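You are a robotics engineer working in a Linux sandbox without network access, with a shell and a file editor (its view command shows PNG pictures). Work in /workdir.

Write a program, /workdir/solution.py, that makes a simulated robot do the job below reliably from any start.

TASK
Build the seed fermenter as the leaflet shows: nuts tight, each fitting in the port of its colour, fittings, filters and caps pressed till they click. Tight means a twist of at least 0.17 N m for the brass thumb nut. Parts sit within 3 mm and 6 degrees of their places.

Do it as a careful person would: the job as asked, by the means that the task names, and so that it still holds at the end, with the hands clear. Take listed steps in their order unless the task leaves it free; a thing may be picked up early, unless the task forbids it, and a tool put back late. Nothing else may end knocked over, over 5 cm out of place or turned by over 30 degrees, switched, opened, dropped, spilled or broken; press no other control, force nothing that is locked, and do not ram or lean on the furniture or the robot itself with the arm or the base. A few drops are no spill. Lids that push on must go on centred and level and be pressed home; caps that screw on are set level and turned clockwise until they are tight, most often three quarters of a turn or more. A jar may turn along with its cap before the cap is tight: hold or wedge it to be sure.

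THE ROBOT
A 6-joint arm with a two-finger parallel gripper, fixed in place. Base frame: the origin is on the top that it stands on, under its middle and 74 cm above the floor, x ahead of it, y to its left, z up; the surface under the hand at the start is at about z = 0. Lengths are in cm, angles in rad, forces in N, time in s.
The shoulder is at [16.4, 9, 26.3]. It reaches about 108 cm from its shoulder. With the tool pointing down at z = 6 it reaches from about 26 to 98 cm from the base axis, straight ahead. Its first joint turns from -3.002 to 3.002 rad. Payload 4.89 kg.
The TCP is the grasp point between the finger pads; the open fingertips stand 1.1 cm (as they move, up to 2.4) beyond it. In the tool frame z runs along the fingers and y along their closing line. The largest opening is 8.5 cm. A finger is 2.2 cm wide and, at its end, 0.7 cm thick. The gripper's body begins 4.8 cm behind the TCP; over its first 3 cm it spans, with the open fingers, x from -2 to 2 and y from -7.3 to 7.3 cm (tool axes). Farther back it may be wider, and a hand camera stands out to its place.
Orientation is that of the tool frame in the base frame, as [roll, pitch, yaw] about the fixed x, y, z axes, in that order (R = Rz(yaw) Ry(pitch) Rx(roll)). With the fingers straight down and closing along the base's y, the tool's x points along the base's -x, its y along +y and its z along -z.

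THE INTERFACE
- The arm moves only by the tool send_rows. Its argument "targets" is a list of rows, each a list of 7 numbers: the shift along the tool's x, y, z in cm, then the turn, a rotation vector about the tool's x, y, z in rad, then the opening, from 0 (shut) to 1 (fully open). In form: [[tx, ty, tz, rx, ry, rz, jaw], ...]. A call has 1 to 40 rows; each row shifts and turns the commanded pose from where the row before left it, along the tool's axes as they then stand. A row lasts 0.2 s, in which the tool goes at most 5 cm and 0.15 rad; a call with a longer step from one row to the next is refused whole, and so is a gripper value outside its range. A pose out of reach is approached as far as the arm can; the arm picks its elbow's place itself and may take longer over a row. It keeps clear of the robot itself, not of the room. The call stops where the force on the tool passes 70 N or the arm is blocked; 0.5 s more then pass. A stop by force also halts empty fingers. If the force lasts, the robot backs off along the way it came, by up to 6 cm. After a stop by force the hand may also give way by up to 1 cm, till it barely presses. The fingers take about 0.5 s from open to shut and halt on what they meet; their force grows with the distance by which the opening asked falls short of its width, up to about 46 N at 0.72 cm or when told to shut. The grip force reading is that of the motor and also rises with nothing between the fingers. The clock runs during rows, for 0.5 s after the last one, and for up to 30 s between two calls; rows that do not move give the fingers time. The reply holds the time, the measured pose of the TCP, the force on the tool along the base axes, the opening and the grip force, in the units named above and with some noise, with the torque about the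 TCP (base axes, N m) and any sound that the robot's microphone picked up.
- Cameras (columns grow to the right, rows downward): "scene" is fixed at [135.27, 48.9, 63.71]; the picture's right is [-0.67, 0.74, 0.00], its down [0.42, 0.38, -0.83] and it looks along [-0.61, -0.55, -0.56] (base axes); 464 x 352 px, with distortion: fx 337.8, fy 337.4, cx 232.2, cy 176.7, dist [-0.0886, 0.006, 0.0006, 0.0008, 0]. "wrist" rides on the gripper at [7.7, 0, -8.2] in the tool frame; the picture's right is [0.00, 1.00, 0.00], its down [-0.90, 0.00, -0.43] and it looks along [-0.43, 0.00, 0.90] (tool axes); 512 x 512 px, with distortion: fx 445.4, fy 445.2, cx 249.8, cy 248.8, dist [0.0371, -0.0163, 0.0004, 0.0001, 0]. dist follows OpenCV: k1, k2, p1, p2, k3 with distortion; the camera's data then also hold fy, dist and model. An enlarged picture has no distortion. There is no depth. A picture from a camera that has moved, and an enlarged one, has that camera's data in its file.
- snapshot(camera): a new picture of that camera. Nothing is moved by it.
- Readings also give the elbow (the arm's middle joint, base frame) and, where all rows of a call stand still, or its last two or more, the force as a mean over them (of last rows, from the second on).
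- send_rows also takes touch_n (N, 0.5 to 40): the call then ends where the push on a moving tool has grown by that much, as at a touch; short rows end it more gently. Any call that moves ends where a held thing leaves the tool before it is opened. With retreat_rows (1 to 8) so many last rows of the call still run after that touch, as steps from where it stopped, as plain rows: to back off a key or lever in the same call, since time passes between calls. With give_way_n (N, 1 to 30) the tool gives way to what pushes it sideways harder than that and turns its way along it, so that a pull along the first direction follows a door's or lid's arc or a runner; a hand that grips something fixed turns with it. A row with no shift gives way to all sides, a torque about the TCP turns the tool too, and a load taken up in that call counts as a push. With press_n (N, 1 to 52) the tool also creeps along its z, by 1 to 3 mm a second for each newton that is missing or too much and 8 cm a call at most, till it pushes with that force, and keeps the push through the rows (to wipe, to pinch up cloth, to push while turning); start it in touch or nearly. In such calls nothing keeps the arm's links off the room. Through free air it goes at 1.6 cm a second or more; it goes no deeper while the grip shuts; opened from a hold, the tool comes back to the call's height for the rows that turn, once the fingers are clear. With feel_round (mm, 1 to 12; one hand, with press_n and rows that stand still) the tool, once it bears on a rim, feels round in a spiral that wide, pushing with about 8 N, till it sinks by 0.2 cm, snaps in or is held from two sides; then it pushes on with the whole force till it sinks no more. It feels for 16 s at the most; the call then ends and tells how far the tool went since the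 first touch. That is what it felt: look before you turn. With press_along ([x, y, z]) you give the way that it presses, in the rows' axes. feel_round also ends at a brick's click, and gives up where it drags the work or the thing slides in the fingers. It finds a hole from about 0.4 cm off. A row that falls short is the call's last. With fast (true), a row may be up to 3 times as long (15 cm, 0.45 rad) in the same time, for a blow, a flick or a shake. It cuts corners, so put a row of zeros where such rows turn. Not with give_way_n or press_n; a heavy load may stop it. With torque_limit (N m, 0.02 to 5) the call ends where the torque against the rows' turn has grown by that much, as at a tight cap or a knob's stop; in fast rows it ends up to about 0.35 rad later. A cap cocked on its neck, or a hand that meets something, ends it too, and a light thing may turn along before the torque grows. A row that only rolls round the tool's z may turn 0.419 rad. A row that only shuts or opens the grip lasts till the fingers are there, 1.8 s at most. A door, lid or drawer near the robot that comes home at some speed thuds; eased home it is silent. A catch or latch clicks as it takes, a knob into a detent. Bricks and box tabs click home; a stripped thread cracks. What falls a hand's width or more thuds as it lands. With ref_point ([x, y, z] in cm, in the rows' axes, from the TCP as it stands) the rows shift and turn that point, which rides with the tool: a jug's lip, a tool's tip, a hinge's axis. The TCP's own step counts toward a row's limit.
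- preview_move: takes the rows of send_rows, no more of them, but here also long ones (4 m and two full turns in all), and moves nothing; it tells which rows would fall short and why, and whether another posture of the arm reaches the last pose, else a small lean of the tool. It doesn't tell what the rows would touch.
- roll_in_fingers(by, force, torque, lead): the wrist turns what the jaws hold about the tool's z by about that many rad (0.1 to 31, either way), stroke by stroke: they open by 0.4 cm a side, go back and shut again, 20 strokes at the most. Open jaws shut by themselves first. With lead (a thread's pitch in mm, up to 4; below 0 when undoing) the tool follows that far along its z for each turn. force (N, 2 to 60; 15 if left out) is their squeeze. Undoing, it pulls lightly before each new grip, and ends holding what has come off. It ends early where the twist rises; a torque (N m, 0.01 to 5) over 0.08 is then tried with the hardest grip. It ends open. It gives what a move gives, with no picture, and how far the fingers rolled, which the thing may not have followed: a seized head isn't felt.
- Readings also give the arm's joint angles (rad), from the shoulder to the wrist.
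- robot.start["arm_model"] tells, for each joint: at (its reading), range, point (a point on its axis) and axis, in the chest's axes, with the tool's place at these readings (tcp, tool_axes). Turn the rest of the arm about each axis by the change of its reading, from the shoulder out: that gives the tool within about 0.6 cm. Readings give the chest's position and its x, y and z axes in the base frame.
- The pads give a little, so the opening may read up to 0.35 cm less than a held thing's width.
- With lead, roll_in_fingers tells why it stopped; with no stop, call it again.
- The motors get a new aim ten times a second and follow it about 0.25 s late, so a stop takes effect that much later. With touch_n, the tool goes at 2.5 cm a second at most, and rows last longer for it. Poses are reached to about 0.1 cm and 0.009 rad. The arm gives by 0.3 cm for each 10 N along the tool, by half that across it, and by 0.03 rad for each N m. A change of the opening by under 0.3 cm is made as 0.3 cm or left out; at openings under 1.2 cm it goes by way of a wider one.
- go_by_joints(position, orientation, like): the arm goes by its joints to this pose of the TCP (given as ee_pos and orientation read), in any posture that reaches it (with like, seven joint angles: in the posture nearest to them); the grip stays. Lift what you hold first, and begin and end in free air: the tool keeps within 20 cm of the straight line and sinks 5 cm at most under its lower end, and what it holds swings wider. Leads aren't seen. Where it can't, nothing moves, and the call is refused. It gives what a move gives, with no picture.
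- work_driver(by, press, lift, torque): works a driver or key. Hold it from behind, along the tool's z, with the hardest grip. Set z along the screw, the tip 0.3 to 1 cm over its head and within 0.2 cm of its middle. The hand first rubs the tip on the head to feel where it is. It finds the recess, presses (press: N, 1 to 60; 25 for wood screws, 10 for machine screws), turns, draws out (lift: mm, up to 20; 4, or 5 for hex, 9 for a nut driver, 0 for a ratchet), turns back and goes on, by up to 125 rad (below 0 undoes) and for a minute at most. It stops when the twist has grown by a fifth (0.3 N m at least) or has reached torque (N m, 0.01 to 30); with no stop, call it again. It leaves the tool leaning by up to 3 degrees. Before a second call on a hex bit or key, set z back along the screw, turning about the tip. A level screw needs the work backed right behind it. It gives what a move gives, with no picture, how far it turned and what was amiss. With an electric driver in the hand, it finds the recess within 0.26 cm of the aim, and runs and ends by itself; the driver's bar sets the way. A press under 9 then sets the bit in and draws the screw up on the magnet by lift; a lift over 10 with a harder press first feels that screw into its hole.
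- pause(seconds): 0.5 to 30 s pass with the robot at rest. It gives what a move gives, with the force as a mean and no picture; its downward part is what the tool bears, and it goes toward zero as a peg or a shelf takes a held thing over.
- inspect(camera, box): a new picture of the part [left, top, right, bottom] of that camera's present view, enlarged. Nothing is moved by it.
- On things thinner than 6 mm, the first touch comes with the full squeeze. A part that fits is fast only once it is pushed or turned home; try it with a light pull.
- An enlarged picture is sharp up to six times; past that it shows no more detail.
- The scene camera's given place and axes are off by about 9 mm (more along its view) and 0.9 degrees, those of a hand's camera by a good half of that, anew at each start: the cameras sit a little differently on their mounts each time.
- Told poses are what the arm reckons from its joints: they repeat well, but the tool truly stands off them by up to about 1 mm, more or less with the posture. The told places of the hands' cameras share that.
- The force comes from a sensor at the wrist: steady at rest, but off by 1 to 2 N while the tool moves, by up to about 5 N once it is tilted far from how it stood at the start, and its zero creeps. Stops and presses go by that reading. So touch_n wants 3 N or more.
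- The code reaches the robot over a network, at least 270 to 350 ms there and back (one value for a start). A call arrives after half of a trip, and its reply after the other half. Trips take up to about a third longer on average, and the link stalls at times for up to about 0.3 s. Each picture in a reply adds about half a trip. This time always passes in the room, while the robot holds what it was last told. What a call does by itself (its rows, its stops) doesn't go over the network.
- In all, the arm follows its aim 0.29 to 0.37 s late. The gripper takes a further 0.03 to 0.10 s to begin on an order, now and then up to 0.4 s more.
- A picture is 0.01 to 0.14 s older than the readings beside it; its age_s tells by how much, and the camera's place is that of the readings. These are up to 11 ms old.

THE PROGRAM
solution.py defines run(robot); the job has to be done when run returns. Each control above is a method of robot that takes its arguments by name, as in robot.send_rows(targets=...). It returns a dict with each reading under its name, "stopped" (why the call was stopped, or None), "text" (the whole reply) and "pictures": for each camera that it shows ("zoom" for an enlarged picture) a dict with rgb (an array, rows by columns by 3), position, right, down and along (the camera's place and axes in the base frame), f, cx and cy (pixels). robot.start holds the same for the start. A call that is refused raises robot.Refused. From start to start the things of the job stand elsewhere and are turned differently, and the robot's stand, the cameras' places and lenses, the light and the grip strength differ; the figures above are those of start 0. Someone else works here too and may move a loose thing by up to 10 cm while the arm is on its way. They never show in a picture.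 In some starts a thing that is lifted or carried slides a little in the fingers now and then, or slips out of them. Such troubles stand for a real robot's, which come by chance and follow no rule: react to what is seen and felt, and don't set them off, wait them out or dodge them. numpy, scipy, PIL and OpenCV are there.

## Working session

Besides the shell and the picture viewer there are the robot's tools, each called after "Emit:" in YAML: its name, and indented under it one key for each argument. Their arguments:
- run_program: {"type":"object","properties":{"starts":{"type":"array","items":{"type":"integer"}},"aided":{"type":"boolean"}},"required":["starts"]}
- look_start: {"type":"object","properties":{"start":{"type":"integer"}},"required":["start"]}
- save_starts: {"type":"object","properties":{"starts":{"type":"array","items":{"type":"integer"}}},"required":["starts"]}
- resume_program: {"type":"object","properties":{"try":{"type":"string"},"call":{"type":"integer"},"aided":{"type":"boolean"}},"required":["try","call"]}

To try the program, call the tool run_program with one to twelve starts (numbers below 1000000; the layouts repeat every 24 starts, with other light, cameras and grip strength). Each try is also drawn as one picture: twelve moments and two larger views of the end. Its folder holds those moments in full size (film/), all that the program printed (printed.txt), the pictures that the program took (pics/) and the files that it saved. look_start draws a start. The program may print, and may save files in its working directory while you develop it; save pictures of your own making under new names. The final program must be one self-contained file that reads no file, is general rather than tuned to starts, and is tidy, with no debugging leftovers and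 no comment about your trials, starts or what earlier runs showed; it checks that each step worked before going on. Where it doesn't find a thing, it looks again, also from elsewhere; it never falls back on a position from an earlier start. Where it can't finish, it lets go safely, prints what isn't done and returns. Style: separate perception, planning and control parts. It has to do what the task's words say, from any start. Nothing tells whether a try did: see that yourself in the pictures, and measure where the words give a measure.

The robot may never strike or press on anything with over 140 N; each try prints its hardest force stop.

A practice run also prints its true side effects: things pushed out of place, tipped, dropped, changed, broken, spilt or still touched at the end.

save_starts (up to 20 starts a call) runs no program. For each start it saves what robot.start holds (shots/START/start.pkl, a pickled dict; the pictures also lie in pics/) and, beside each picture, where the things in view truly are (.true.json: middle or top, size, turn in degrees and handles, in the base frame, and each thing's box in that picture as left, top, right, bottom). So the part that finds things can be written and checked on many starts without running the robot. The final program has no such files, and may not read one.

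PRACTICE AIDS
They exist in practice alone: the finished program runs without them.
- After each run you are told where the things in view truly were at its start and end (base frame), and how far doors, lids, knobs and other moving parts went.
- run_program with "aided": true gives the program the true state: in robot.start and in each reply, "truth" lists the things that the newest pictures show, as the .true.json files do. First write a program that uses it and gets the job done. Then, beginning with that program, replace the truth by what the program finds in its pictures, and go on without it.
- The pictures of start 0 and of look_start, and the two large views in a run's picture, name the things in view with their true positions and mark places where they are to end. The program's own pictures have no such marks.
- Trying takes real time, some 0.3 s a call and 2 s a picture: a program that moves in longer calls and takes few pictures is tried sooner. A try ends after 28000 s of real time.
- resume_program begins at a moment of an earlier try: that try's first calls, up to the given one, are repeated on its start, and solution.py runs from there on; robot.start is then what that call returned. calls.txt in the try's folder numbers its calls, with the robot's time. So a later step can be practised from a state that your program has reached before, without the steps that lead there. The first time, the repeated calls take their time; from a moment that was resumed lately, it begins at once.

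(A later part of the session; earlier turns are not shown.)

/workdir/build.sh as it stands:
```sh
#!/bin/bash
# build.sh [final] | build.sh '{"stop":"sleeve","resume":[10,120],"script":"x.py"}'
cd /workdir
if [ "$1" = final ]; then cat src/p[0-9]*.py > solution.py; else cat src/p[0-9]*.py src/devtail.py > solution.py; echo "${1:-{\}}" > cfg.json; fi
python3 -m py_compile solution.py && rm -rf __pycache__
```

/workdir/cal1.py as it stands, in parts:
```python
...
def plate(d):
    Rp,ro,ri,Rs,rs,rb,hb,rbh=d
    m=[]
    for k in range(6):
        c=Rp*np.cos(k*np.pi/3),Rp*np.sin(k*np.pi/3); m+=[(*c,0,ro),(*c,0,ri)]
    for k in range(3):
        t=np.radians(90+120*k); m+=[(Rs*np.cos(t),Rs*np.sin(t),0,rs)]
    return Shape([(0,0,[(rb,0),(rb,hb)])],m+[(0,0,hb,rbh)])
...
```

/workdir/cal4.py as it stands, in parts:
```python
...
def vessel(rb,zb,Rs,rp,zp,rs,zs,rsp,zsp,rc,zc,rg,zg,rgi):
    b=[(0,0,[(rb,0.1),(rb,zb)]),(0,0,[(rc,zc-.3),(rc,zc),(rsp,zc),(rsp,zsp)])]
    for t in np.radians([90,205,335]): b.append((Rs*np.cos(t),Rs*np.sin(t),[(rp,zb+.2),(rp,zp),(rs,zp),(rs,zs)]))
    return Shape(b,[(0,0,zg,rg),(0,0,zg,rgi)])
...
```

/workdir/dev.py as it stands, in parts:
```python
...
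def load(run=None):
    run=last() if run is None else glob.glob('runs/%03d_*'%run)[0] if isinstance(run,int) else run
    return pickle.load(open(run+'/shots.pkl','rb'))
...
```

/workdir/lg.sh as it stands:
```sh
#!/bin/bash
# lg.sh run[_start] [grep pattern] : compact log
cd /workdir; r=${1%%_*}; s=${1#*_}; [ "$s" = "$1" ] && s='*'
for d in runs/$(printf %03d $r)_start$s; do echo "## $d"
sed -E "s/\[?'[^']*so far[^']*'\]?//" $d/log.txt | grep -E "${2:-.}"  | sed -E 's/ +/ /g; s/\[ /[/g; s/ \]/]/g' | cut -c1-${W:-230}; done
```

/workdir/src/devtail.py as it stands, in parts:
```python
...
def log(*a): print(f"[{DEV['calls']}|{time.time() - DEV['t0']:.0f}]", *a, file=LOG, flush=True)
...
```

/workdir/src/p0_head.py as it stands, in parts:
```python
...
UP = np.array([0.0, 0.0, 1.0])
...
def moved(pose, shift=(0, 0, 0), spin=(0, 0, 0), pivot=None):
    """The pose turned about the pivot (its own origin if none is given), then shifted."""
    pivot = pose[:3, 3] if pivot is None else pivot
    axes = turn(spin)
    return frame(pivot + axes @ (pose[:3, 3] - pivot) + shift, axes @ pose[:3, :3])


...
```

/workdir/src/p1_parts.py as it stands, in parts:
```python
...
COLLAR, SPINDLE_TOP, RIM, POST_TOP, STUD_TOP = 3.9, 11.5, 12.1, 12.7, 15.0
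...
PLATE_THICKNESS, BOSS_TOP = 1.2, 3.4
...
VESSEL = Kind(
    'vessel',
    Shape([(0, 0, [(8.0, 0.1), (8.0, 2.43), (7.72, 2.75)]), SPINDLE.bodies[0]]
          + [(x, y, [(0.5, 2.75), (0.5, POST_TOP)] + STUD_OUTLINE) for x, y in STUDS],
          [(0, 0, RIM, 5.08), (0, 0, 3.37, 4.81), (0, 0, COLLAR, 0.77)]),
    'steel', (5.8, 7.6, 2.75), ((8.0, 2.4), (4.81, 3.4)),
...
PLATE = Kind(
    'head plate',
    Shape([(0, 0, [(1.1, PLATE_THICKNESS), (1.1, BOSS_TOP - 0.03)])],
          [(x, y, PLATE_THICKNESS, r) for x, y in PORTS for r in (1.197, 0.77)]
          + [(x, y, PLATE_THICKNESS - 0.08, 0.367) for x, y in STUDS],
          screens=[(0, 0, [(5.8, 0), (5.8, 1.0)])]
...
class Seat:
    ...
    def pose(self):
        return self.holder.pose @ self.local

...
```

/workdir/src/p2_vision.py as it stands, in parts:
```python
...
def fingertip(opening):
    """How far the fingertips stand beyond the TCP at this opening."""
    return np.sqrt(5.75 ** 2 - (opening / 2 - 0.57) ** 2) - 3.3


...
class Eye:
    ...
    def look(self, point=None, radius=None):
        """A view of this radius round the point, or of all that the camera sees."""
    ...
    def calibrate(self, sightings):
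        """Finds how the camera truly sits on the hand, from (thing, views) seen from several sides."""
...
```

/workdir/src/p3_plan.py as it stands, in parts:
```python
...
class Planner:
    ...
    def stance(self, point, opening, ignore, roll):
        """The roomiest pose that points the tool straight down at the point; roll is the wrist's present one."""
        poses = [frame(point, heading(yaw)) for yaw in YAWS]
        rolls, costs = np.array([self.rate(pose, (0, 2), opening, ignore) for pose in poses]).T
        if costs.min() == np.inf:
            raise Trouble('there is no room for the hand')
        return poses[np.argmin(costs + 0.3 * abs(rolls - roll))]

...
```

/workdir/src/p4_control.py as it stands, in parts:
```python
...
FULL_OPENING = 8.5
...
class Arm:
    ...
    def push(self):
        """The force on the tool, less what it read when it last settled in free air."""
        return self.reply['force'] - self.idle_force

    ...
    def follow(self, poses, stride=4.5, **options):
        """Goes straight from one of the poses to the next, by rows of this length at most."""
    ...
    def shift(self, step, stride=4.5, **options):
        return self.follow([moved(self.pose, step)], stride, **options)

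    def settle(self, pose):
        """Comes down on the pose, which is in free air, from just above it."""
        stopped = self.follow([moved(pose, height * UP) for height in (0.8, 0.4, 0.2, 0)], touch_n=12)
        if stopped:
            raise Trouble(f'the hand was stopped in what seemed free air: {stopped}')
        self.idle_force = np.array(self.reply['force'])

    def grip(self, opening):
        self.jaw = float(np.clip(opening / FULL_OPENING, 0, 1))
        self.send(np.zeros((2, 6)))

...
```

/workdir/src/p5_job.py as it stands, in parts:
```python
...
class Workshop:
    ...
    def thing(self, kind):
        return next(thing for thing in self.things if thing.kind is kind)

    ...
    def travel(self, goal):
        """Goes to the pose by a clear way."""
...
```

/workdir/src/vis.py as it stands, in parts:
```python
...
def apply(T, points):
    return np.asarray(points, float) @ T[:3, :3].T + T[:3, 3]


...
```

```bash
cd /workdir; for d in runs/027_* runs/028_*; do echo -n "$d "; grep -E "calibrate" $d/log.txt | tail -1 | sed -E 's/ +/ /g; s/array//g' | cut -c1-210; done; python3 - <<'E'
import json,glob
for f in sorted(glob.glob('/workdir/shots/*/pics/*scene*.true.json'))[:30]:
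    d=json.load(open(f)); T=d if isinstance(d,list) else d.get('things',d)
    print(f.split('/')[3], [(t['name'][:12],t.get('centre') or t.get('middle')) for t in T if any(w in t['name'] for w in ('impeller','turbine'))])
E
```

```text
runs/027_start0 [28|41] calibrate [ 0.208 -0.167 0.281 0.427 -0.353 0.393] [([ 93.196, -9.912, 0.124, 0. , 0. , -179.39 ]), ([ 72.074, -1.472, 0.135, 0. , 0. , 172.202])] q 0.82
runs/027_start1 [23|33] calibrate [-0.014 -0.201 0.133 -0.276 -0.066 0.542] [([ 90.958, -7.055, 0.06 , 0. , 0. , -154.727]), ([ 71.07 , -7.472, 0.035, 0. , 0. , -176.937])] q 0.81
runs/027_start10 runs/027_start11 [23|34] calibrate [-0.09 -0.419 0.334 0.102 -0.399 -0.144] [([ 94.687, -7.691, -0.013, 0. , 0. , 175.736]), ([ 71.327, -3.69 , 0.01 , 0. , 0. , -160.324])] q 0.82
runs/027_start2 [23|36] calibrate [-0.095 0.259 -0.222 -0.477 -0.378 -0.539] [([ 91.826, -8.141, 0.005, 0. , 0. , 168.013]), ([ 71.2 , -0.175, 0.045, 0. , 0. , 165.458])] q 0.80
runs/027_start3 [23|32] calibrate [ 0.124 0.068 -0.489 -0.077 -0.232 -0.163] [([ 94.617, -2.662, -0.001, 0. , 0. , 172.796]), ([ 73.329, -3.807, 0.022, 0. , 0. , 169.136])] q 0.77
runs/027_start4 [23|34] calibrate [-0.282 0.072 -0.035 0.322 -0.263 0.305] [([ 90.683, -6.554, 0.042, 0. , 0. , -171.154]), ([ 70.906, -2.234, 0.074, 0. , 0. , -179.205])] q 0.79
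runs/027_start5 [23|35] calibrate [-0.027 -0.054 -0.819 0.104 0.163 0.282] [([ 89.37 , -6.461, 0.026, 0. , 0. , 179.238]), ([ 70.085, -5.154, 0.021, 0. , 0. , 172.255])] q 0.81
runs/027_start7 [23|33] calibrate [ 0.158 -0.112 1.034 -0.462 -0.136 -0.285] [([ 92.565, -1.828, 0.019, 0. , 0. , 179.385]), ([ 69.39 , -0.835, 0.002, 0. , 0. , 175.511])] q 0.82
runs/027_start8 [23|34] calibrate [-0.193 0.074 -0.076 0.398 -0.299 0.04 ] [([ 89.916, -4.175, 0.082, 0. , 0. , -160.278]), ([ 71.031, 0.684, 0.065, 0. , 0. , -177.8 ])] q 0.77
runs/027_start9 [23|33] calibrate [ 0.017 0.154 -0.134 0.137 0.209 0.788] [([ 90.861, -4.322, 0.008, 0. , 0. , -167.054]), ([ 70.739, -0.057, 0.004, 0. , 0. , -172.823])] q 0.79
runs/028_start0 [23|51] calibrate [ 0.217 -0.155 0.354 0.511 -0.372 0.41 ] [([ 93.204, -9.914, 0.018, 0. , 0. , -179.411]), ([ 72.09 , -1.472, 0.057, -0.027, 0.071, 172.184])] q 0.82
runs/028_start1 [23|45] calibrate [ 0.01 -0.212 0.12 -0.305 -0.108 0.562] [([ 90.955, -7.053, 0.07 , 0. , 0. , -154.755]), ([ 71.071, -7.455, 0.055, -0.137, -0.017, -176.937])] q 0.81
runs/028_start10 [23|47] calibrate [-0.191 0.68 1.316 0.052 -0.198 -0.019] [([ 91.646, -8.643, 0.026, 0. , 0. , -179.333]), ([ 70.721, -6.658, 0.079, 0.147, -0.155, 177.142])] q 0.75
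runs/028_start11 [23|42] calibrate [-0.088 -0.416 0.332 0.105 -0.4 -0.091] [([ 94.686, -7.688, -0.013, 0. , 0. , 175.681]), ([ 71.327, -3.692, 0.018, 0.043, -0.004, -160.369])] q 0.82
runs/028_start2 [23|50] calibrate [-0.07 0.259 -0.232 -0.476 -0.428 -0.446] [([ 91.828, -8.142, 0.015, 0. , 0. , 167.914]), ([ 71.198, -0.177, 0.053, -0.014, -0.056, 165.373])] q 0.81
runs/028_start3 [23|46] calibrate [ 0.104 0.061 -0.504 -0.096 -0.195 -0.232] [([ 94.613, -2.662, 0.018, 0. , 0. , 172.869]), ([ 73.329, -3.806, 0.038, -0.012, 0.034, 169.193])] q 0.77
runs/028_start4 [23|45] calibrate [-0.315 0.08 -0.074 0.315 -0.202 0.135] [([ 90.685, -6.555, 0.081, 0. , 0. , -170.976]), ([ 70.914, -2.229, 0.113, -0.071, 0.091, -179.028])] q 0.79
runs/028_start5 [23|42] calibrate [-0.03 -0.046 -0.81 0.12 0.17 0.271] [([ 89.374, -6.461, 0.012, 0. , 0. , 179.247]), ([ 70.082, -5.16 , 0.022, 0.034, -0.078, 172.253])] q 0.81
runs/028_start6 [23|39] calibrate [-0.211 0.118 -0.332 0.413 0.069 0.56 ] [([ 90.34 , -1.597, 0.142, 0. , 0. , 168.54 ]), ([ 70.578, -4.938, 0.107, 0.015, -0.015, -170.33 ])] q 0.78
runs/028_start7 [23|40] calibrate [ 0.149 -0.107 1.029 -0.456 -0.121 -0.291] [([ 92.571, -1.831, 0.026, 0. , 0. , 179.388]), ([ 69.387, -0.832, 0.004, -0.028, -0.033, 175.527])] q 0.82
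runs/028_start8 [23|41] calibrate [-0.204 0.064 -0.063 0.383 -0.274 -0.008] [([ 89.915, -4.174, 0.064, 0. , 0. , -160.235]), ([ 71.053, 0.69 , 0.05 , -0.048, 0.213, -177.736])] q 0.78
runs/028_start9 [23|45] calibrate [ 0.012 0.147 -0.111 0.139 0.221 0.771] [([ 90.861, -4.326, -0.019, 0. , 0. , -167.042]), ([ 70.739, -0.059, -0.016, 0.036, 0.024, -172.815])] q 0.79
0 [('steel turbin', [92.5, 2.4, 1.2]), ('teal impelle', [97.8, 8.9, 1.2])]
1 [('steel turbin', [86.0, 15.1, 1.2]), ('teal impelle', [97.1, 6.4, 1.2])]
10 [('steel turbin', [84.8, 11.8, 1.2]), ('teal impelle', [97.7, 12.7, 1.2])]
11 [('steel turbin', [85.6, 13.5, 1.2]), ('teal impelle', [100.3, 10.2, 1.2])]
2 [('steel turbin', [73.1, 13.9, 1.2]), ('teal impelle', [97.0, 4.4, 1.2])]
3 [('steel turbin', [73.3, 14.3, 1.2]), ('teal impelle', [86.7, 15.7, 1.2])]
4 [('steel turbin', [84.3, 10.2, 1.2]), ('teal impelle', [100.3, 12.8, 1.2])]
5 [('steel turbin', [78.8, 14.9, 1.2]), ('teal impelle', [93.6, 5.1, 1.2])]
6 [('steel turbin', [75.0, 13.1, 1.2]), ('teal impelle', [97.2, 10.1, 1.2])]
7 [('steel turbin', [82.2, 10.3, 1.2]), ('teal impelle', [97.0, 14.8, 1.2])]
8 [('steel turbin', [80.9, 15.4, 1.2]), ('teal impelle', [97.5, 14.8, 1.2])]
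9 [('steel turbin', [77.3, 16.2, 1.2]), ('teal impelle', [99.9, 12.2, 1.2])]
```

```bash
cd /workdir; for r in 27 28; do ./lg.sh $r 'grasp (impeller|turbine|sleeve)' | grep -v "^##" | awk '{print $3,$5,$7}' | tr '\n' ';'; done
```

```text
turbine -52 0;turbine -123 0;sleeve -135 0;impeller -134 5;turbine -44 0;sleeve -70 0;impeller -73 0;turbine -53 0;turbine 89 0;turbine -77 0;turbine -53 0;sleeve -50 0;impeller 4 10;impeller -115 0;impeller 32 22;turbine -45 0;turbine -125 0;sleeve -125 0;impeller -128 5;turbine -41 0;sleeve -45 0;impeller -8 5;turbine -44 0;sleeve -20 0;impeller -11 10;turbine -52 0;sleeve -50 0;impeller -38 5;turbine -44 0;turbine -129 5;sleeve -110 0;sleeve -130 0;impeller -127 0;impeller -119 0;turbine -44 0;sleeve -75 0;impeller -38 5;turbine -48 0;sleeve -40 0;impeller -11 10;turbine -47 0;turbine -130 0;sleeve -155 0;sleeve -124 0;impeller -124 0;impeller -125 0;turbine -46 0;turbine -127 0;turbine -127 0;sleeve -140 0;sleeve -110 0;impeller -109 0;impeller 45 44;turbine -53 0;sleeve -50 0;impeller 4 10;turbine -48 0;turbine -131 0;sleeve -145 0;sleeve -129 0;impeller -130 0;impeller -165 24;turbine -53 0;sleeve -65 0;impeller -73 0;impeller 7 15;impeller 5 15;impeller -154 20;impeller -160 20;impeller -161 20;turbine -45 0;turbine -41 0;sleeve -45 0;impeller -8 5;turbine -44 0;turbine -128 0;sleeve -110 0;
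```

```bash
cd /workdir; cat > x6.py <<'E'
# touch heights against the camera's
shop, arm, eye, P = job.shop, job.arm, job.eye, job.planner
def main(job=job, shop=shop, arm=arm, P=P, eye=eye):
    arm.grip(FULL_OPENING); shop.calibrate(); plate = shop.thing(PLATE); vessel = shop.thing(VESSEL)
    arm.grip(0)
    for name, point, ign in (('boss', apply(plate.pose, BOSS_TOP * UP), [plate]), ('boss', apply(plate.pose, BOSS_TOP * UP), [plate]), ('spindle', apply(vessel.pose, SPINDLE_TOP * UP), [vessel]), ('bench', np.array([56., -1, eye.bench]), [])):
        if name == 'bench': continue
        try: pose = P.stance(point + fingertip(0) * UP, 0, ign, arm.roll)
        except Trouble: continue
        shop.travel(moved(pose, 1.5 * UP)); arm.settle(moved(pose, 0.5 * UP))
        arm.follow([moved(pose, -0.5 * UP)], 0.1, touch_n=3)
        a = arm.pose[2, 3] - pose[2, 3]; f = arm.push[2]; eye.look(point, 2); b = arm.pose[2, 3] - pose[2, 3]
        log('TOUCH', name, 'camera z %.3f' % (point[2] - (BOSS_TOP if name == 'boss' else SPINDLE_TOP)), 'touch-camera %.3f %.3f' % (a, b), 'F %.1f' % f, 'offset', arm.offset, 'o', arm.opening)
        arm.shift(2 * UP)
main()
E
./build.sh '{"script":"x6.py"}'; W=200 ./lg.sh 28_4 | awk '/^\[(15[5-9]|16[0-9]|17[0-5])\|/' | head -50
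```

```text
[156|310] gauge seal ring 0.02 lean 0.3 q [0.85 0.85 0.86 0.85] [([70.9, -2.2, 12.2], [11.6, 12.8], 0)]
[156|310] == CHECKPOINT 5 lay_on head plate real 310s t 240.8
[158|315] fit vessel [158] q 0.77 d [0.026 -0.021 -0.011 0. -0. 0.064] at [70.919 -2.219 0.135 -0.071 0.091 -179.059]
[158|316] grasp head plate yaw -1 tilt 0 1.1s
[161|320] fit head plate [161] q 0.91 d [-0.029 -0.028 -0.009 0. 0. -0.023] at [90.656 -6.582 0.072 0. 0. -170.999]
[162|322] send_rows 4 [0. -0.03 2.61] {'touch_n': 12} -> z 6.55 F [-0.1, 0.3, 0.5] T [-0.03, 0.0, 0.03] o 3.36 g 0.2 
[163|323] send_rows 7 [0.02 -0.05 2.41] {'touch_n': 6} -> z 4.20 F [-0.1, -0.2, 0.7] T [0.05, -0.03, 0.02] o 3.36 g 0.1 
[164|325] fit head plate [164] q 0.95 d [-0.007 0.019 0.022 0. 0. -0.005] at [90.649 -6.564 0.094 0. 0. -171.004]
[164|325] fit head plate [161, 164] q 0.93 d [0.001 -0.008 -0.005 0. 0. -0.029] at [90.65 -6.572 0.089 0. 0. -171.033]
[166|330] send_rows 6 [-0.02 -0.01 -2.5] {'touch_n': 12} -> z 6.71 F [-0.2, 0.0, -2.1] T [0.02, -0.06, -0.01] o 2.16 g 59.8 
[167|331] in hand head plate q 0.93>0.93 d [-0. 0.01 0.01 -0.01 -0.14 0.03]
[168|333] send_rows 10 [19.95 2.59 -15.73] {} -> z 21.73 F [0.6, -0.5, 0.3] T [0.1, 0.07, 0.0] o 0.0 g 47.7 stopped in row 5: the held thing left the tool; the commanded pose is 
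[168|333] !! TROUBLE the head plate is not where it was
[174|368] attitudes 174 [90.6 -7. 1.3] [91. -7.1 1.8] lean 0 low 0.02 ev 158 28s
```

Emit:
run_program:
  starts: [0,1,4,6,8,9,10,11]

```text
start 0: the program ran to its end; ended at 72 s after 39 calls; force stops 0; side effects: none; picture: runs/029_start0/film.png
truly, at the start (base frame, cm): fermenter vessel middle [72.0, -1.3, 7.5], turned 172.0 degrees; steel turbine middle [92.5, 2.4, 1.2], turned 173.0 degrees; white spacer sleeve middle [85.9, 1.9, 1.0], turned -148.0 degrees; teal impeller middle [97.8, 8.9, 1.2], turned 157.0 degrees; red seal ring middle [110.8, -2.2, 0.6], turned -161.0 degrees; beige head plate middle [93.1, -10.7, 1.7], turned -179.0 degrees; purple spindle cap middle [97.9, 0.1, 0.7], turned -149.0 degrees; brass thumb nut middle [63.8, 12.2, 0.9], turned -179.0 degrees; brass thumb nut middle [50.7, -6.5, 0.9], turned -173.0 degrees; brass thumb nut middle [41.4, -2.5, 0.9], turned -144.0 degrees; red acidity probe middle [39.3, -18.7, 7.1], turned 169.0 degrees; blue oxygen probe middle [56.6, -22.0, 7.1], turned 169.0 degrees; yellow temperature sensor middle [43.6, -19.5, 7.0], turned 169.0 degrees; green air sparger middle [34.9, -17.9, 7.5], turned 169.0 degrees; orange sample pipe middle [52.2, -21.2, 7.0], turned 169.0 degrees; black blanking bung middle [60.9, -22.8, 9.8], turned 169.0 degrees
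truly, at the end (base frame, cm): fermenter vessel middle [72.0, -1.3, 7.5], turned 172.0 degrees; steel turbine middle [92.5, 2.4, 1.2], turned 173.0 degrees; white spacer sleeve middle [85.9, 1.9, 1.0], turned -148.0 degrees; teal impeller middle [97.8, 8.9, 1.2], turned 157.0 degrees; red seal ring middle [110.8, -2.2, 0.6], turned -161.0 degrees; beige head plate middle [93.1, -10.7, 1.7], turned -179.0 degrees; purple spindle cap middle [97.9, 0.1, 0.7], turned -149.0 degrees; brass thumb nut middle [63.8, 12.2, 0.9], turned -179.0 degrees; brass thumb nut middle [50.7, -6.5, 0.9], turned -173.0 degrees; brass thumb nut middle [41.4, -2.5, 0.9], turned -144.0 degrees; red acidity probe middle [39.3, -18.7, 7.1], turned 169.0 degrees; blue oxygen probe middle [56.6, -22.0, 7.1], turned 169.0 degrees; green air sparger middle [34.9, -17.9, 7.5], turned 169.0 degrees; orange sample pipe middle [52.2, -21.2, 7.0], turned 169.0 degrees; black blanking bung middle [60.9, -22.8, 9.8], turned 169.0 degrees; green inlet filter middle [56.9, 7.2, 1.5], turned -153.0 degrees

start 1: the program ran to its end; ended at 72 s after 39 calls; force stops 0; side effects: none; picture: runs/029_start1/film.png
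truly, at the start (base frame, cm): fermenter vessel middle [71.1, -7.6, 7.5], turned -177.0 degrees; steel turbine middle [86.0, 15.1, 1.2], turned 167.0 degrees; white spacer sleeve middle [80.6, 12.7, 1.0], turned -179.0 degrees; teal impeller middle [97.1, 6.4, 1.2], turned -172.0 degrees; red seal ring middle [109.9, -0.2, 0.6], turned 178.0 degrees; beige head plate middle [91.4, -8.1, 1.7], turned -155.0 degrees; purple spindle cap middle [103.3, 8.6, 0.7], turned -175.0 degrees; brass thumb nut middle [52.8, -2.3, 0.9], turned 152.0 degrees; brass thumb nut middle [53.4, -8.5, 0.9], turned 161.0 degrees; brass thumb nut middle [46.8, 5.5, 0.9], turned -179.0 degrees; red acidity probe middle [34.7, -19.5, 7.1], turned 180.0 degrees; blue oxygen probe middle [52.3, -19.5, 7.1], turned 180.0 degrees; yellow temperature sensor middle [39.1, -19.5, 7.0], turned 180.0 degrees; green air sparger middle [30.3, -19.5, 7.5], turned 180.0 degrees; orange sample pipe middle [47.9, -19.5, 7.0], turned 180.0 degrees; black blanking bung middle [56.7, -19.5, 9.8], turned 180.0 degrees
truly, at the end (base frame, cm): fermenter vessel middle [71.1, -7.6, 7.5], turned -177.0 degrees; steel turbine middle [86.0, 15.1, 1.2], turned 167.0 degrees; white spacer sleeve middle [80.6, 12.7, 1.0], turned -179.0 degrees; teal impeller middle [97.1, 6.4, 1.2], turned -172.0 degrees; red seal ring middle [109.9, -0.2, 0.6], turned 178.0 degrees; beige head plate middle [91.4, -8.1, 1.7], turned -155.0 degrees; purple spindle cap middle [103.3, 8.6, 0.7], turned -175.0 degrees; brass thumb nut middle [52.8, -2.3, 0.9], turned 152.0 degrees; brass thumb nut middle [53.4, -8.5, 0.9], turned 161.0 degrees; brass thumb nut middle [46.8, 5.5, 0.9], turned -179.0 degrees; red acidity probe middle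 [34.7, -19.5, 7.1], turned 180.0 degrees; blue oxygen probe middle [52.3, -19.5, 7.1], turned 180.0 degrees; yellow temperature sensor middle [39.1, -19.5, 7.0], turned 180.0 degrees; orange sample pipe middle [47.9, -19.5, 7.0], turned 180.0 degrees; black blanking bung middle [56.7, -19.5, 9.8], turned 180.0 degrees; green inlet filter middle [67.0, 4.8, 1.5], turned -148.0 degrees

start 4: the program ran to its end; ended at 70 s after 39 calls; force stops 0; side effects: none; picture: runs/029_start4/film.png
truly, at the start (base frame, cm): fermenter vessel middle [70.9, -2.2, 7.5], turned -179.0 degrees; steel turbine middle [84.3, 10.2, 1.2], turned -168.0 degrees; white spacer sleeve middle [90.3, 15.3, 1.0], turned -159.0 degrees; teal impeller middle [100.3, 12.8, 1.2], turned -176.0 degrees; red seal ring middle [110.2, -5.3, 0.6], turned -159.0 degrees; beige head plate middle [90.9, -7.6, 1.7], turned -171.0 degrees; purple spindle cap middle [108.7, 5.4, 0.7], turned -164.0 degrees; brass thumb nut middle [59.0, 1.2, 0.9], turned -168.0 degrees; brass thumb nut middle [62.4, 13.0, 0.9], turned 174.0 degrees; brass thumb nut middle [50.1, 2.8, 0.9], turned 167.0 degrees; red acidity probe middle [34.5, -11.1, 7.1], turned -172.0 degrees; blue oxygen probe middle [51.9, -8.5, 7.1], turned -172.0 degrees; yellow temperature sensor middle [38.8, -10.4, 7.0], turned -172.0 degrees; green air sparger middle [30.1, -11.7, 7.5], turned -172.0 degrees; orange sample pipe middle [47.6, -9.1, 7.0], turned -172.0 degrees; black blanking bung middle [56.3, -7.9, 9.8], turned -172.0 degrees
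truly, at the end (base frame, cm): fermenter vessel middle [70.9, -2.2, 7.5], turned -179.0 degrees; steel turbine middle [84.3, 10.2, 1.2], turned -168.0 degrees; white spacer sleeve middle [90.3, 15.3, 1.0], turned -159.0 degrees; teal impeller middle [100.3, 12.8, 1.2], turned -176.0 degrees; red seal ring middle [110.2, -5.3, 0.6], turned -159.0 degrees; beige head plate middle [90.9, -7.6, 1.7], turned -171.0 degrees; purple spindle cap middle [108.7, 5.4, 0.7], turned -164.0 degrees; brass thumb nut middle [59.0, 1.2, 0.9], turned -168.0 degrees; brass thumb nut middle [62.4, 13.0, 0.9], turned 174.0 degrees; brass thumb nut middle [50.1, 2.8, 0.9], turned 167.0 degrees; red acidity probe middle [34.5, -11.1, 7.1], turned -172.0 degrees; blue oxygen probe middle [51.9, -8.5, 7.1], turned -172.0 degrees; green air sparger middle [30.1, -11.7, 7.5], turned -172.0 degrees; orange sample pipe middle [47.6, -9.1, 7.0], turned -172.0 degrees; green inlet filter middle [68.2, 12.4, 1.5], turned -167.0 degrees; white exhaust filter middle [38.4, 0.1, 1.5], turned -150.0 degrees

start 6: the program ran to its end; ended at 74 s after 39 calls; force stops 0; side effects: none; picture: runs/029_start6/film.png
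truly, at the start (base frame, cm): fermenter vessel middle [70.7, -4.9, 7.5], turned -170.0 degrees; steel turbine middle [75.0, 13.1, 1.2], turned -142.0 degrees; white spacer sleeve middle [81.9, 16.4, 1.0], turned 172.0 degrees; teal impeller middle [97.2, 10.1, 1.2], turned -158.0 degrees; red seal ring middle [110.1, 0.8, 0.6], turned -146.0 degrees; beige head plate middle [90.3, -2.5, 1.7], turned 169.0 degrees; purple spindle cap middle [93.4, 15.4, 0.7], turned -178.0 degrees; brass thumb nut middle [68.3, 8.6, 0.9], turned 156.0 degrees; brass thumb nut middle [55.1, 0.3, 0.9], turned 160.0 degrees; brass thumb nut middle [56.7, 4.8, 0.9], turned -171.0 degrees; red acidity probe middle [34.3, -13.3, 7.1], turned -170.0 degrees; blue oxygen probe middle [51.7, -10.2, 7.1], turned -170.0 degrees; yellow temperature sensor middle [38.7, -12.5, 7.0], turned -170.0 degrees; green air sparger middle [30.0, -14.1, 7.5], turned -170.0 degrees; orange sample pipe middle [47.3, -11.0, 7.0], turned -170.0 degrees; black blanking bung middle [56.0, -9.5, 9.8], turned -170.0 degrees
truly, at the end (base frame, cm): fermenter vessel middle [70.7, -4.9, 7.5], turned -170.0 degrees; steel turbine middle [75.0, 13.1, 1.2], turned -142.0 degrees; white spacer sleeve middle [81.9, 16.4, 1.0], turned 172.0 degrees; teal impeller middle [97.2, 10.1, 1.2], turned -158.0 degrees; red seal ring middle [110.1, 0.8, 0.6], turned -146.0 degrees; beige head plate middle [90.3, -2.5, 1.7], turned 169.0 degrees; purple spindle cap middle [93.4, 15.4, 0.7], turned -178.0 degrees; brass thumb nut middle [68.3, 8.6, 0.9], turned 156.0 degrees; brass thumb nut middle [55.1, 0.3, 0.9], turned 160.0 degrees; brass thumb nut middle [56.7, 4.8, 0.9], turned -171.0 degrees; red acidity probe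 middle [34.3, -13.3, 7.1], turned -170.0 degrees; blue oxygen probe middle [51.7, -10.2, 7.1], turned -170.0 degrees; yellow temperature sensor middle [38.7, -12.5, 7.0], turned -170.0 degrees; green air sparger middle [30.0, -14.1, 7.5], turned -170.0 degrees; orange sample pipe middle [47.3, -11.0, 7.0], turned -170.0 degrees; black blanking bung middle [56.0, -9.5, 9.8], turned -170.0 degrees

start 8: the program ran to its end; ended at 72 s after 39 calls; force stops 0; side effects: none; picture: runs/029_start8/film.png
truly, at the start (base frame, cm): fermenter vessel middle [70.9, 0.7, 7.5], turned -178.0 degrees; steel turbine middle [80.9, 15.4, 1.2], turned -166.0 degrees; white spacer sleeve middle [87.0, 15.8, 1.0], turned -178.0 degrees; teal impeller middle [97.5, 14.8, 1.2], turned 162.0 degrees; red seal ring middle [108.4, -8.8, 0.6], turned -153.0 degrees; beige head plate middle [90.2, -5.1, 1.7], turned -160.0 degrees; purple spindle cap middle [109.5, 11.3, 0.7], turned 162.0 degrees; brass thumb nut middle [58.3, 3.9, 0.9], turned 152.0 degrees; brass thumb nut middle [55.7, 15.3, 0.9], turned -151.0 degrees; brass thumb nut middle [45.4, -1.8, 0.9], turned 175.0 degrees; red acidity probe middle [42.7, -16.8, 7.1], turned 168.0 degrees; blue oxygen probe middle [59.9, -20.5, 7.1], turned 168.0 degrees; yellow temperature sensor middle [47.0, -17.7, 7.0], turned 168.0 degrees; green air sparger middle [38.4, -15.9, 7.5], turned 168.0 degrees; orange sample pipe middle [55.6, -19.6, 7.0], turned 168.0 degrees; black blanking bung middle [64.2, -21.4, 9.8], turned 168.0 degrees
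truly, at the end (base frame, cm): fermenter vessel middle [70.9, 0.7, 7.5], turned -178.0 degrees; steel turbine middle [80.9, 15.4, 1.2], turned -166.0 degrees; white spacer sleeve middle [87.0, 15.8, 1.0], turned -178.0 degrees; teal impeller middle [97.5, 14.8, 1.2], turned 162.0 degrees; red seal ring middle [108.4, -8.8, 0.6], turned -153.0 degrees; beige head plate middle [90.2, -5.1, 1.7], turned -160.0 degrees; purple spindle cap middle [109.5, 11.3, 0.7], turned 162.0 degrees; brass thumb nut middle [58.3, 3.9, 0.9], turned 152.0 degrees; brass thumb nut middle [55.7, 15.3, 0.9], turned -151.0 degrees; brass thumb nut middle [45.4, -1.8, 0.9], turned 175.0 degrees; blue oxygen probe middle [59.9, -20.5, 7.1], turned 168.0 degrees; orange sample pipe middle [55.6, -19.6, 7.0], turned 168.0 degrees; black blanking bung middle [64.2, -21.4, 9.8], turned 168.0 degrees; green inlet filter middle [48.1, 4.2, 1.5], turned -170.0 degrees; white exhaust filter middle [43.7, 10.0, 1.5], turned -162.0 degrees; probe holder middle [51.3, -18.7, 4.6], turned 168.0 degrees

start 9: the program ran to its end; ended at 72 s after 39 calls; force stops 0; side effects: none; picture: runs/029_start9/film.png
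truly, at the start (base frame, cm): fermenter vessel middle [70.6, 0.0, 7.5], turned -173.0 degrees; steel turbine middle [77.3, 16.2, 1.2], turned 176.0 degrees; white spacer sleeve middle [84.0, 14.7, 1.0], turned -161.0 degrees; teal impeller middle [99.9, 12.2, 1.2], turned -155.0 degrees; red seal ring middle [109.9, -0.1, 0.6], turned -166.0 degrees; beige head plate middle [91.0, -5.3, 1.7], turned -167.0 degrees; purple spindle cap middle [106.3, 9.3, 0.7], turned -178.0 degrees; brass thumb nut middle [68.4, 14.4, 0.9], turned 150.0 degrees; brass thumb nut middle [51.2, 1.4, 0.9], turned -179.0 degrees; brass thumb nut middle [55.9, 1.3, 0.9], turned 153.0 degrees; red acidity probe middle [33.2, -8.7, 7.1], turned 161.0 degrees; blue oxygen probe middle [49.9, -14.3, 7.1], turned 161.0 degrees; yellow temperature sensor middle [37.4, -10.1, 7.0], turned 161.0 degrees; green air sparger middle [29.1, -7.3, 7.5], turned 161.0 degrees; orange sample pipe middle [45.7, -12.9, 7.0], turned 161.0 degrees; black blanking bung middle [54.1, -15.7, 9.8], turned 161.0 degrees
truly, at the end (base frame, cm): fermenter vessel middle [70.6, 0.0, 7.5], turned -173.0 degrees; steel turbine middle [77.3, 16.2, 1.2], turned 176.0 degrees; white spacer sleeve middle [84.0, 14.7, 1.0], turned -161.0 degrees; teal impeller middle [99.9, 12.2, 1.2], turned -155.0 degrees; red seal ring middle [109.9, -0.1, 0.6], turned -166.0 degrees; beige head plate middle [91.0, -5.3, 1.7], turned -167.0 degrees; purple spindle cap middle [106.3, 9.3, 0.7], turned -178.0 degrees; brass thumb nut middle [68.4, 14.4, 0.9], turned 150.0 degrees; brass thumb nut middle [51.2, 1.4, 0.9], turned -179.0 degrees; brass thumb nut middle [55.9, 1.3, 0.9], turned 153.0 degrees; red acidity probe middle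 [33.2, -8.7, 7.1], turned 161.0 degrees; yellow temperature sensor middle [37.4, -10.1, 7.0], turned 161.0 degrees; green air sparger middle [29.1, -7.3, 7.5], turned 161.0 degrees; orange sample pipe middle [45.7, -12.9, 7.0], turned 161.0 degrees; green inlet filter middle [51.3, 6.2, 1.5], turned -169.0 degrees; orange sample cap middle [61.4, 16.8, 0.9], turned 150.0 degrees

start 10: the program ran to its end; ended at 76 s after 39 calls; force stops 0; side effects: none; picture: runs/029_start10/film.png
truly, at the start (base frame, cm): fermenter vessel middle [70.9, -6.5, 7.5], turned 177.0 degrees; steel turbine middle [84.8, 11.8, 1.2], turned 151.0 degrees; white spacer sleeve middle [95.5, 3.3, 1.0], turned -167.0 degrees; teal impeller middle [97.7, 12.7, 1.2], turned 162.0 degrees; red seal ring middle [109.4, 1.2, 0.6], turned -179.0 degrees; beige head plate middle [91.8, -9.6, 1.7], turned -179.0 degrees; purple spindle cap middle [105.5, 9.3, 0.7], turned 160.0 degrees; brass thumb nut middle [68.4, 5.8, 0.9], turned -155.0 degrees; brass thumb nut middle [51.3, 3.3, 0.9], turned 148.0 degrees; brass thumb nut middle [58.5, -3.6, 0.9], turned -177.0 degrees; red acidity probe middle [34.1, -13.4, 7.1], turned 166.0 degrees; blue oxygen probe middle [51.3, -17.5, 7.1], turned 166.0 degrees; yellow temperature sensor middle [38.4, -14.4, 7.0], turned 166.0 degrees; green air sparger middle [29.9, -12.4, 7.5], turned 166.0 degrees; orange sample pipe middle [47.0, -16.5, 7.0], turned 166.0 degrees; black blanking bung middle [55.5, -18.6, 9.8], turned 166.0 degrees
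truly, at the end (base frame, cm): fermenter vessel middle [70.9, -6.5, 7.5], turned 177.0 degrees; steel turbine middle [84.8, 11.8, 1.2], turned 151.0 degrees; white spacer sleeve middle [95.5, 3.3, 1.0], turned -167.0 degrees; teal impeller middle [97.7, 12.7, 1.2], turned 162.0 degrees; red seal ring middle [109.4, 1.2, 0.6], turned -179.0 degrees; beige head plate middle [91.8, -9.6, 1.7], turned -179.0 degrees; purple spindle cap middle [105.5, 9.3, 0.7], turned 160.0 degrees; brass thumb nut middle [68.4, 5.8, 0.9], turned -155.0 degrees; brass thumb nut middle [51.3, 3.3, 0.9], turned 148.0 degrees; brass thumb nut middle [58.5, -3.6, 0.9], turned -177.0 degrees; red acidity probe middle [34.1, -13.4, 7.1], turned 166.0 degrees; blue oxygen probe middle [51.3, -17.5, 7.1], turned 166.0 degrees; yellow temperature sensor middle [38.4, -14.4, 7.0], turned 166.0 degrees; green air sparger middle [29.9, -12.4, 7.5], turned 166.0 degrees; orange sample pipe middle [47.0, -16.5, 7.0], turned 166.0 degrees; green inlet filter middle [56.6, 8.2, 1.5], turned -168.0 degrees

start 11: the program ran to its end; ended at 75 s after 39 calls; force stops 0; side effects: none; picture: runs/029_start11/film.png
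truly, at the start (base frame, cm): fermenter vessel middle [71.3, -3.8, 7.5], turned -160.0 degrees; steel turbine middle [85.6, 13.5, 1.2], turned -153.0 degrees; white spacer sleeve middle [93.6, 5.8, 1.0], turned -141.0 degrees; teal impeller middle [100.3, 10.2, 1.2], turned -156.0 degrees; red seal ring middle [111.1, 1.3, 0.6], turned 166.0 degrees; beige head plate middle [94.6, -8.8, 1.7], turned 176.0 degrees; brass thumb nut middle [71.0, 10.8, 0.9], turned -170.0 degrees; brass thumb nut middle [62.4, 10.8, 0.9], turned -179.0 degrees; brass thumb nut middle [55.4, 16.2, 0.9], turned 144.0 degrees; red acidity probe middle [34.5, -13.6, 7.1], turned -168.0 degrees; blue oxygen probe middle [51.8, -10.1, 7.1], turned -168.0 degrees; yellow temperature sensor middle [38.8, -12.7, 7.0], turned -168.0 degrees; green air sparger middle [30.2, -14.5, 7.5], turned -168.0 degrees; orange sample pipe middle [47.5, -11.0, 7.0], turned -168.0 degrees; black blanking bung middle [56.1, -9.2, 9.8], turned -168.0 degrees; green inlet filter middle [53.3, 6.4, 1.5], turned 170.0 degrees
truly, at the end (base frame, cm): fermenter vessel middle [71.3, -3.8, 7.5], turned -160.0 degrees; steel turbine middle [85.6, 13.5, 1.2], turned -153.0 degrees; white spacer sleeve middle [93.6, 5.8, 1.0], turned -141.0 degrees; teal impeller middle [100.3, 10.2, 1.2], turned -156.0 degrees; red seal ring middle [111.1, 1.3, 0.6], turned 166.0 degrees; beige head plate middle [94.6, -8.8, 1.7], turned 176.0 degrees; brass thumb nut middle [71.0, 10.8, 0.9], turned -170.0 degrees; brass thumb nut middle [62.4, 10.8, 0.9], turned -179.0 degrees; brass thumb nut middle [55.4, 16.2, 0.9], turned 144.0 degrees; red acidity probe middle [34.5, -13.6, 7.1], turned -168.0 degrees; blue oxygen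 probe middle [51.8, -10.1, 7.1], turned -168.0 degrees; yellow temperature sensor middle [38.8, -12.7, 7.0], turned -168.0 degrees; green air sparger middle [30.2, -14.5, 7.5], turned -168.0 degrees; orange sample pipe middle [47.5, -11.0, 7.0], turned -168.0 degrees; black blanking bung middle [56.1, -9.2, 9.8], turned -168.0 degrees; green inlet filter middle [53.3, 6.4, 1.5], turned 170.0 degrees
```

```bash
cd /workdir; ./lg.sh 29 'TOUCH' | cut -c1-150
```

```text
## runs/029_start0
[28|44] TOUCH boss camera z 0.004 touch-camera 0.001 -0.003 F 0.5 offset [0.067 -0.108 -0.043] o 0.0
[33|52] TOUCH boss camera z 0.004 touch-camera -0.019 0.002 F 0.8 offset [0.068 -0.107 -0.041] o 0.0
[38|61] TOUCH spindle camera z 0.040 touch-camera -0.053 -0.057 F 0.3 offset [0.066 -0.105 -0.042] o 0.0
## runs/029_start1
[28|44] TOUCH boss camera z 0.066 touch-camera -0.159 -0.161 F 0.9 offset [-0.015 0.129 -0.042] o 0.0
[33|52] TOUCH boss camera z 0.066 touch-camera -0.169 -0.169 F 0.3 offset [-0.014 0.128 -0.042] o 0.0
[38|61] TOUCH spindle camera z 0.047 touch-camera -0.161 -0.135 F 0.6 offset [-0.015 0.128 -0.039] o 0.0
## runs/029_start10
[28|47] TOUCH boss camera z 0.022 touch-camera -0.226 -0.224 F -0.3 offset [-0.095 -0.013 -0.042] o 0.0
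[33|58] TOUCH boss camera z 0.022 touch-camera -0.206 -0.237 F 3.5 offset [-0.093 -0.012 -0.045] o 0.0
[38|67] TOUCH spindle camera z 0.088 touch-camera -0.235 -0.240 F 0.3 offset [-0.095 -0.015 -0.046] o 0.0
## runs/029_start11
[28|46] TOUCH boss camera z -0.025 touch-camera -0.078 -0.093 F 0.3 offset [0.033 0.095 -0.054] o 0.0
[33|55] TOUCH boss camera z -0.025 touch-camera -0.090 -0.087 F 0.2 offset [0.033 0.093 -0.053] o 0.0
[38|65] TOUCH spindle camera z -0.004 touch-camera -0.111 -0.075 F 1.0 offset [0.033 0.093 -0.05] o 0.0
## runs/029_start4
[28|45] TOUCH boss camera z 0.029 touch-camera -0.008 -0.003 F -0.2 offset [-0.102 -0.003 -0.046] o 0.0
[33|55] TOUCH boss camera z 0.029 touch-camera -0.037 0.021 F 2.7 offset [-0.1 -0.004 -0.04] o 0.0
[38|63] TOUCH spindle camera z 0.068 touch-camera -0.070 -0.055 F -0.1 offset [-0.101 -0.003 -0.039] o 0.0
## runs/029_start6
[28|45] TOUCH boss camera z 0.143 touch-camera -0.166 -0.163 F 0.3 offset [-0.154 -0.013 -0.051] o 0.0
[33|54] TOUCH boss camera z 0.143 touch-camera -0.176 -0.168 F 0.8 offset [-0.153 -0.013 -0.051] o 0.0
[38|63] TOUCH spindle camera z 0.114 touch-camera -0.166 -0.133 F 0.0 offset [-0.151 -0.008 -0.047] o 0.0
## runs/029_start8
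[28|43] TOUCH boss camera z 0.061 touch-camera -0.050 -0.096 F 0.7 offset [0.006 -0.109 -0.041] o 0.0
[33|52] TOUCH boss camera z 0.061 touch-camera -0.084 -0.082 F 0.6 offset [0.005 -0.111 -0.041] o 0.0
[38|61] TOUCH spindle camera z 0.052 touch-camera -0.094 -0.082 F 0.7 offset [0.005 -0.11 -0.04] o 0.0
## runs/029_start9
[28|46] TOUCH boss camera z -0.020 touch-camera -0.029 -0.079 F 0.0 offset [0.122 -0.037 -0.033] o 0.0
[33|57] TOUCH boss camera z -0.020 touch-camera -0.034 -0.061 F 0.1 offset [0.122 -0.04 -0.036] o 0.0
[38|67] TOUCH spindle camera z -0.020 touch-camera -0.038 -0.068 F 1.1 offset [0.122 -0.042 -0.039] o 0.0
```

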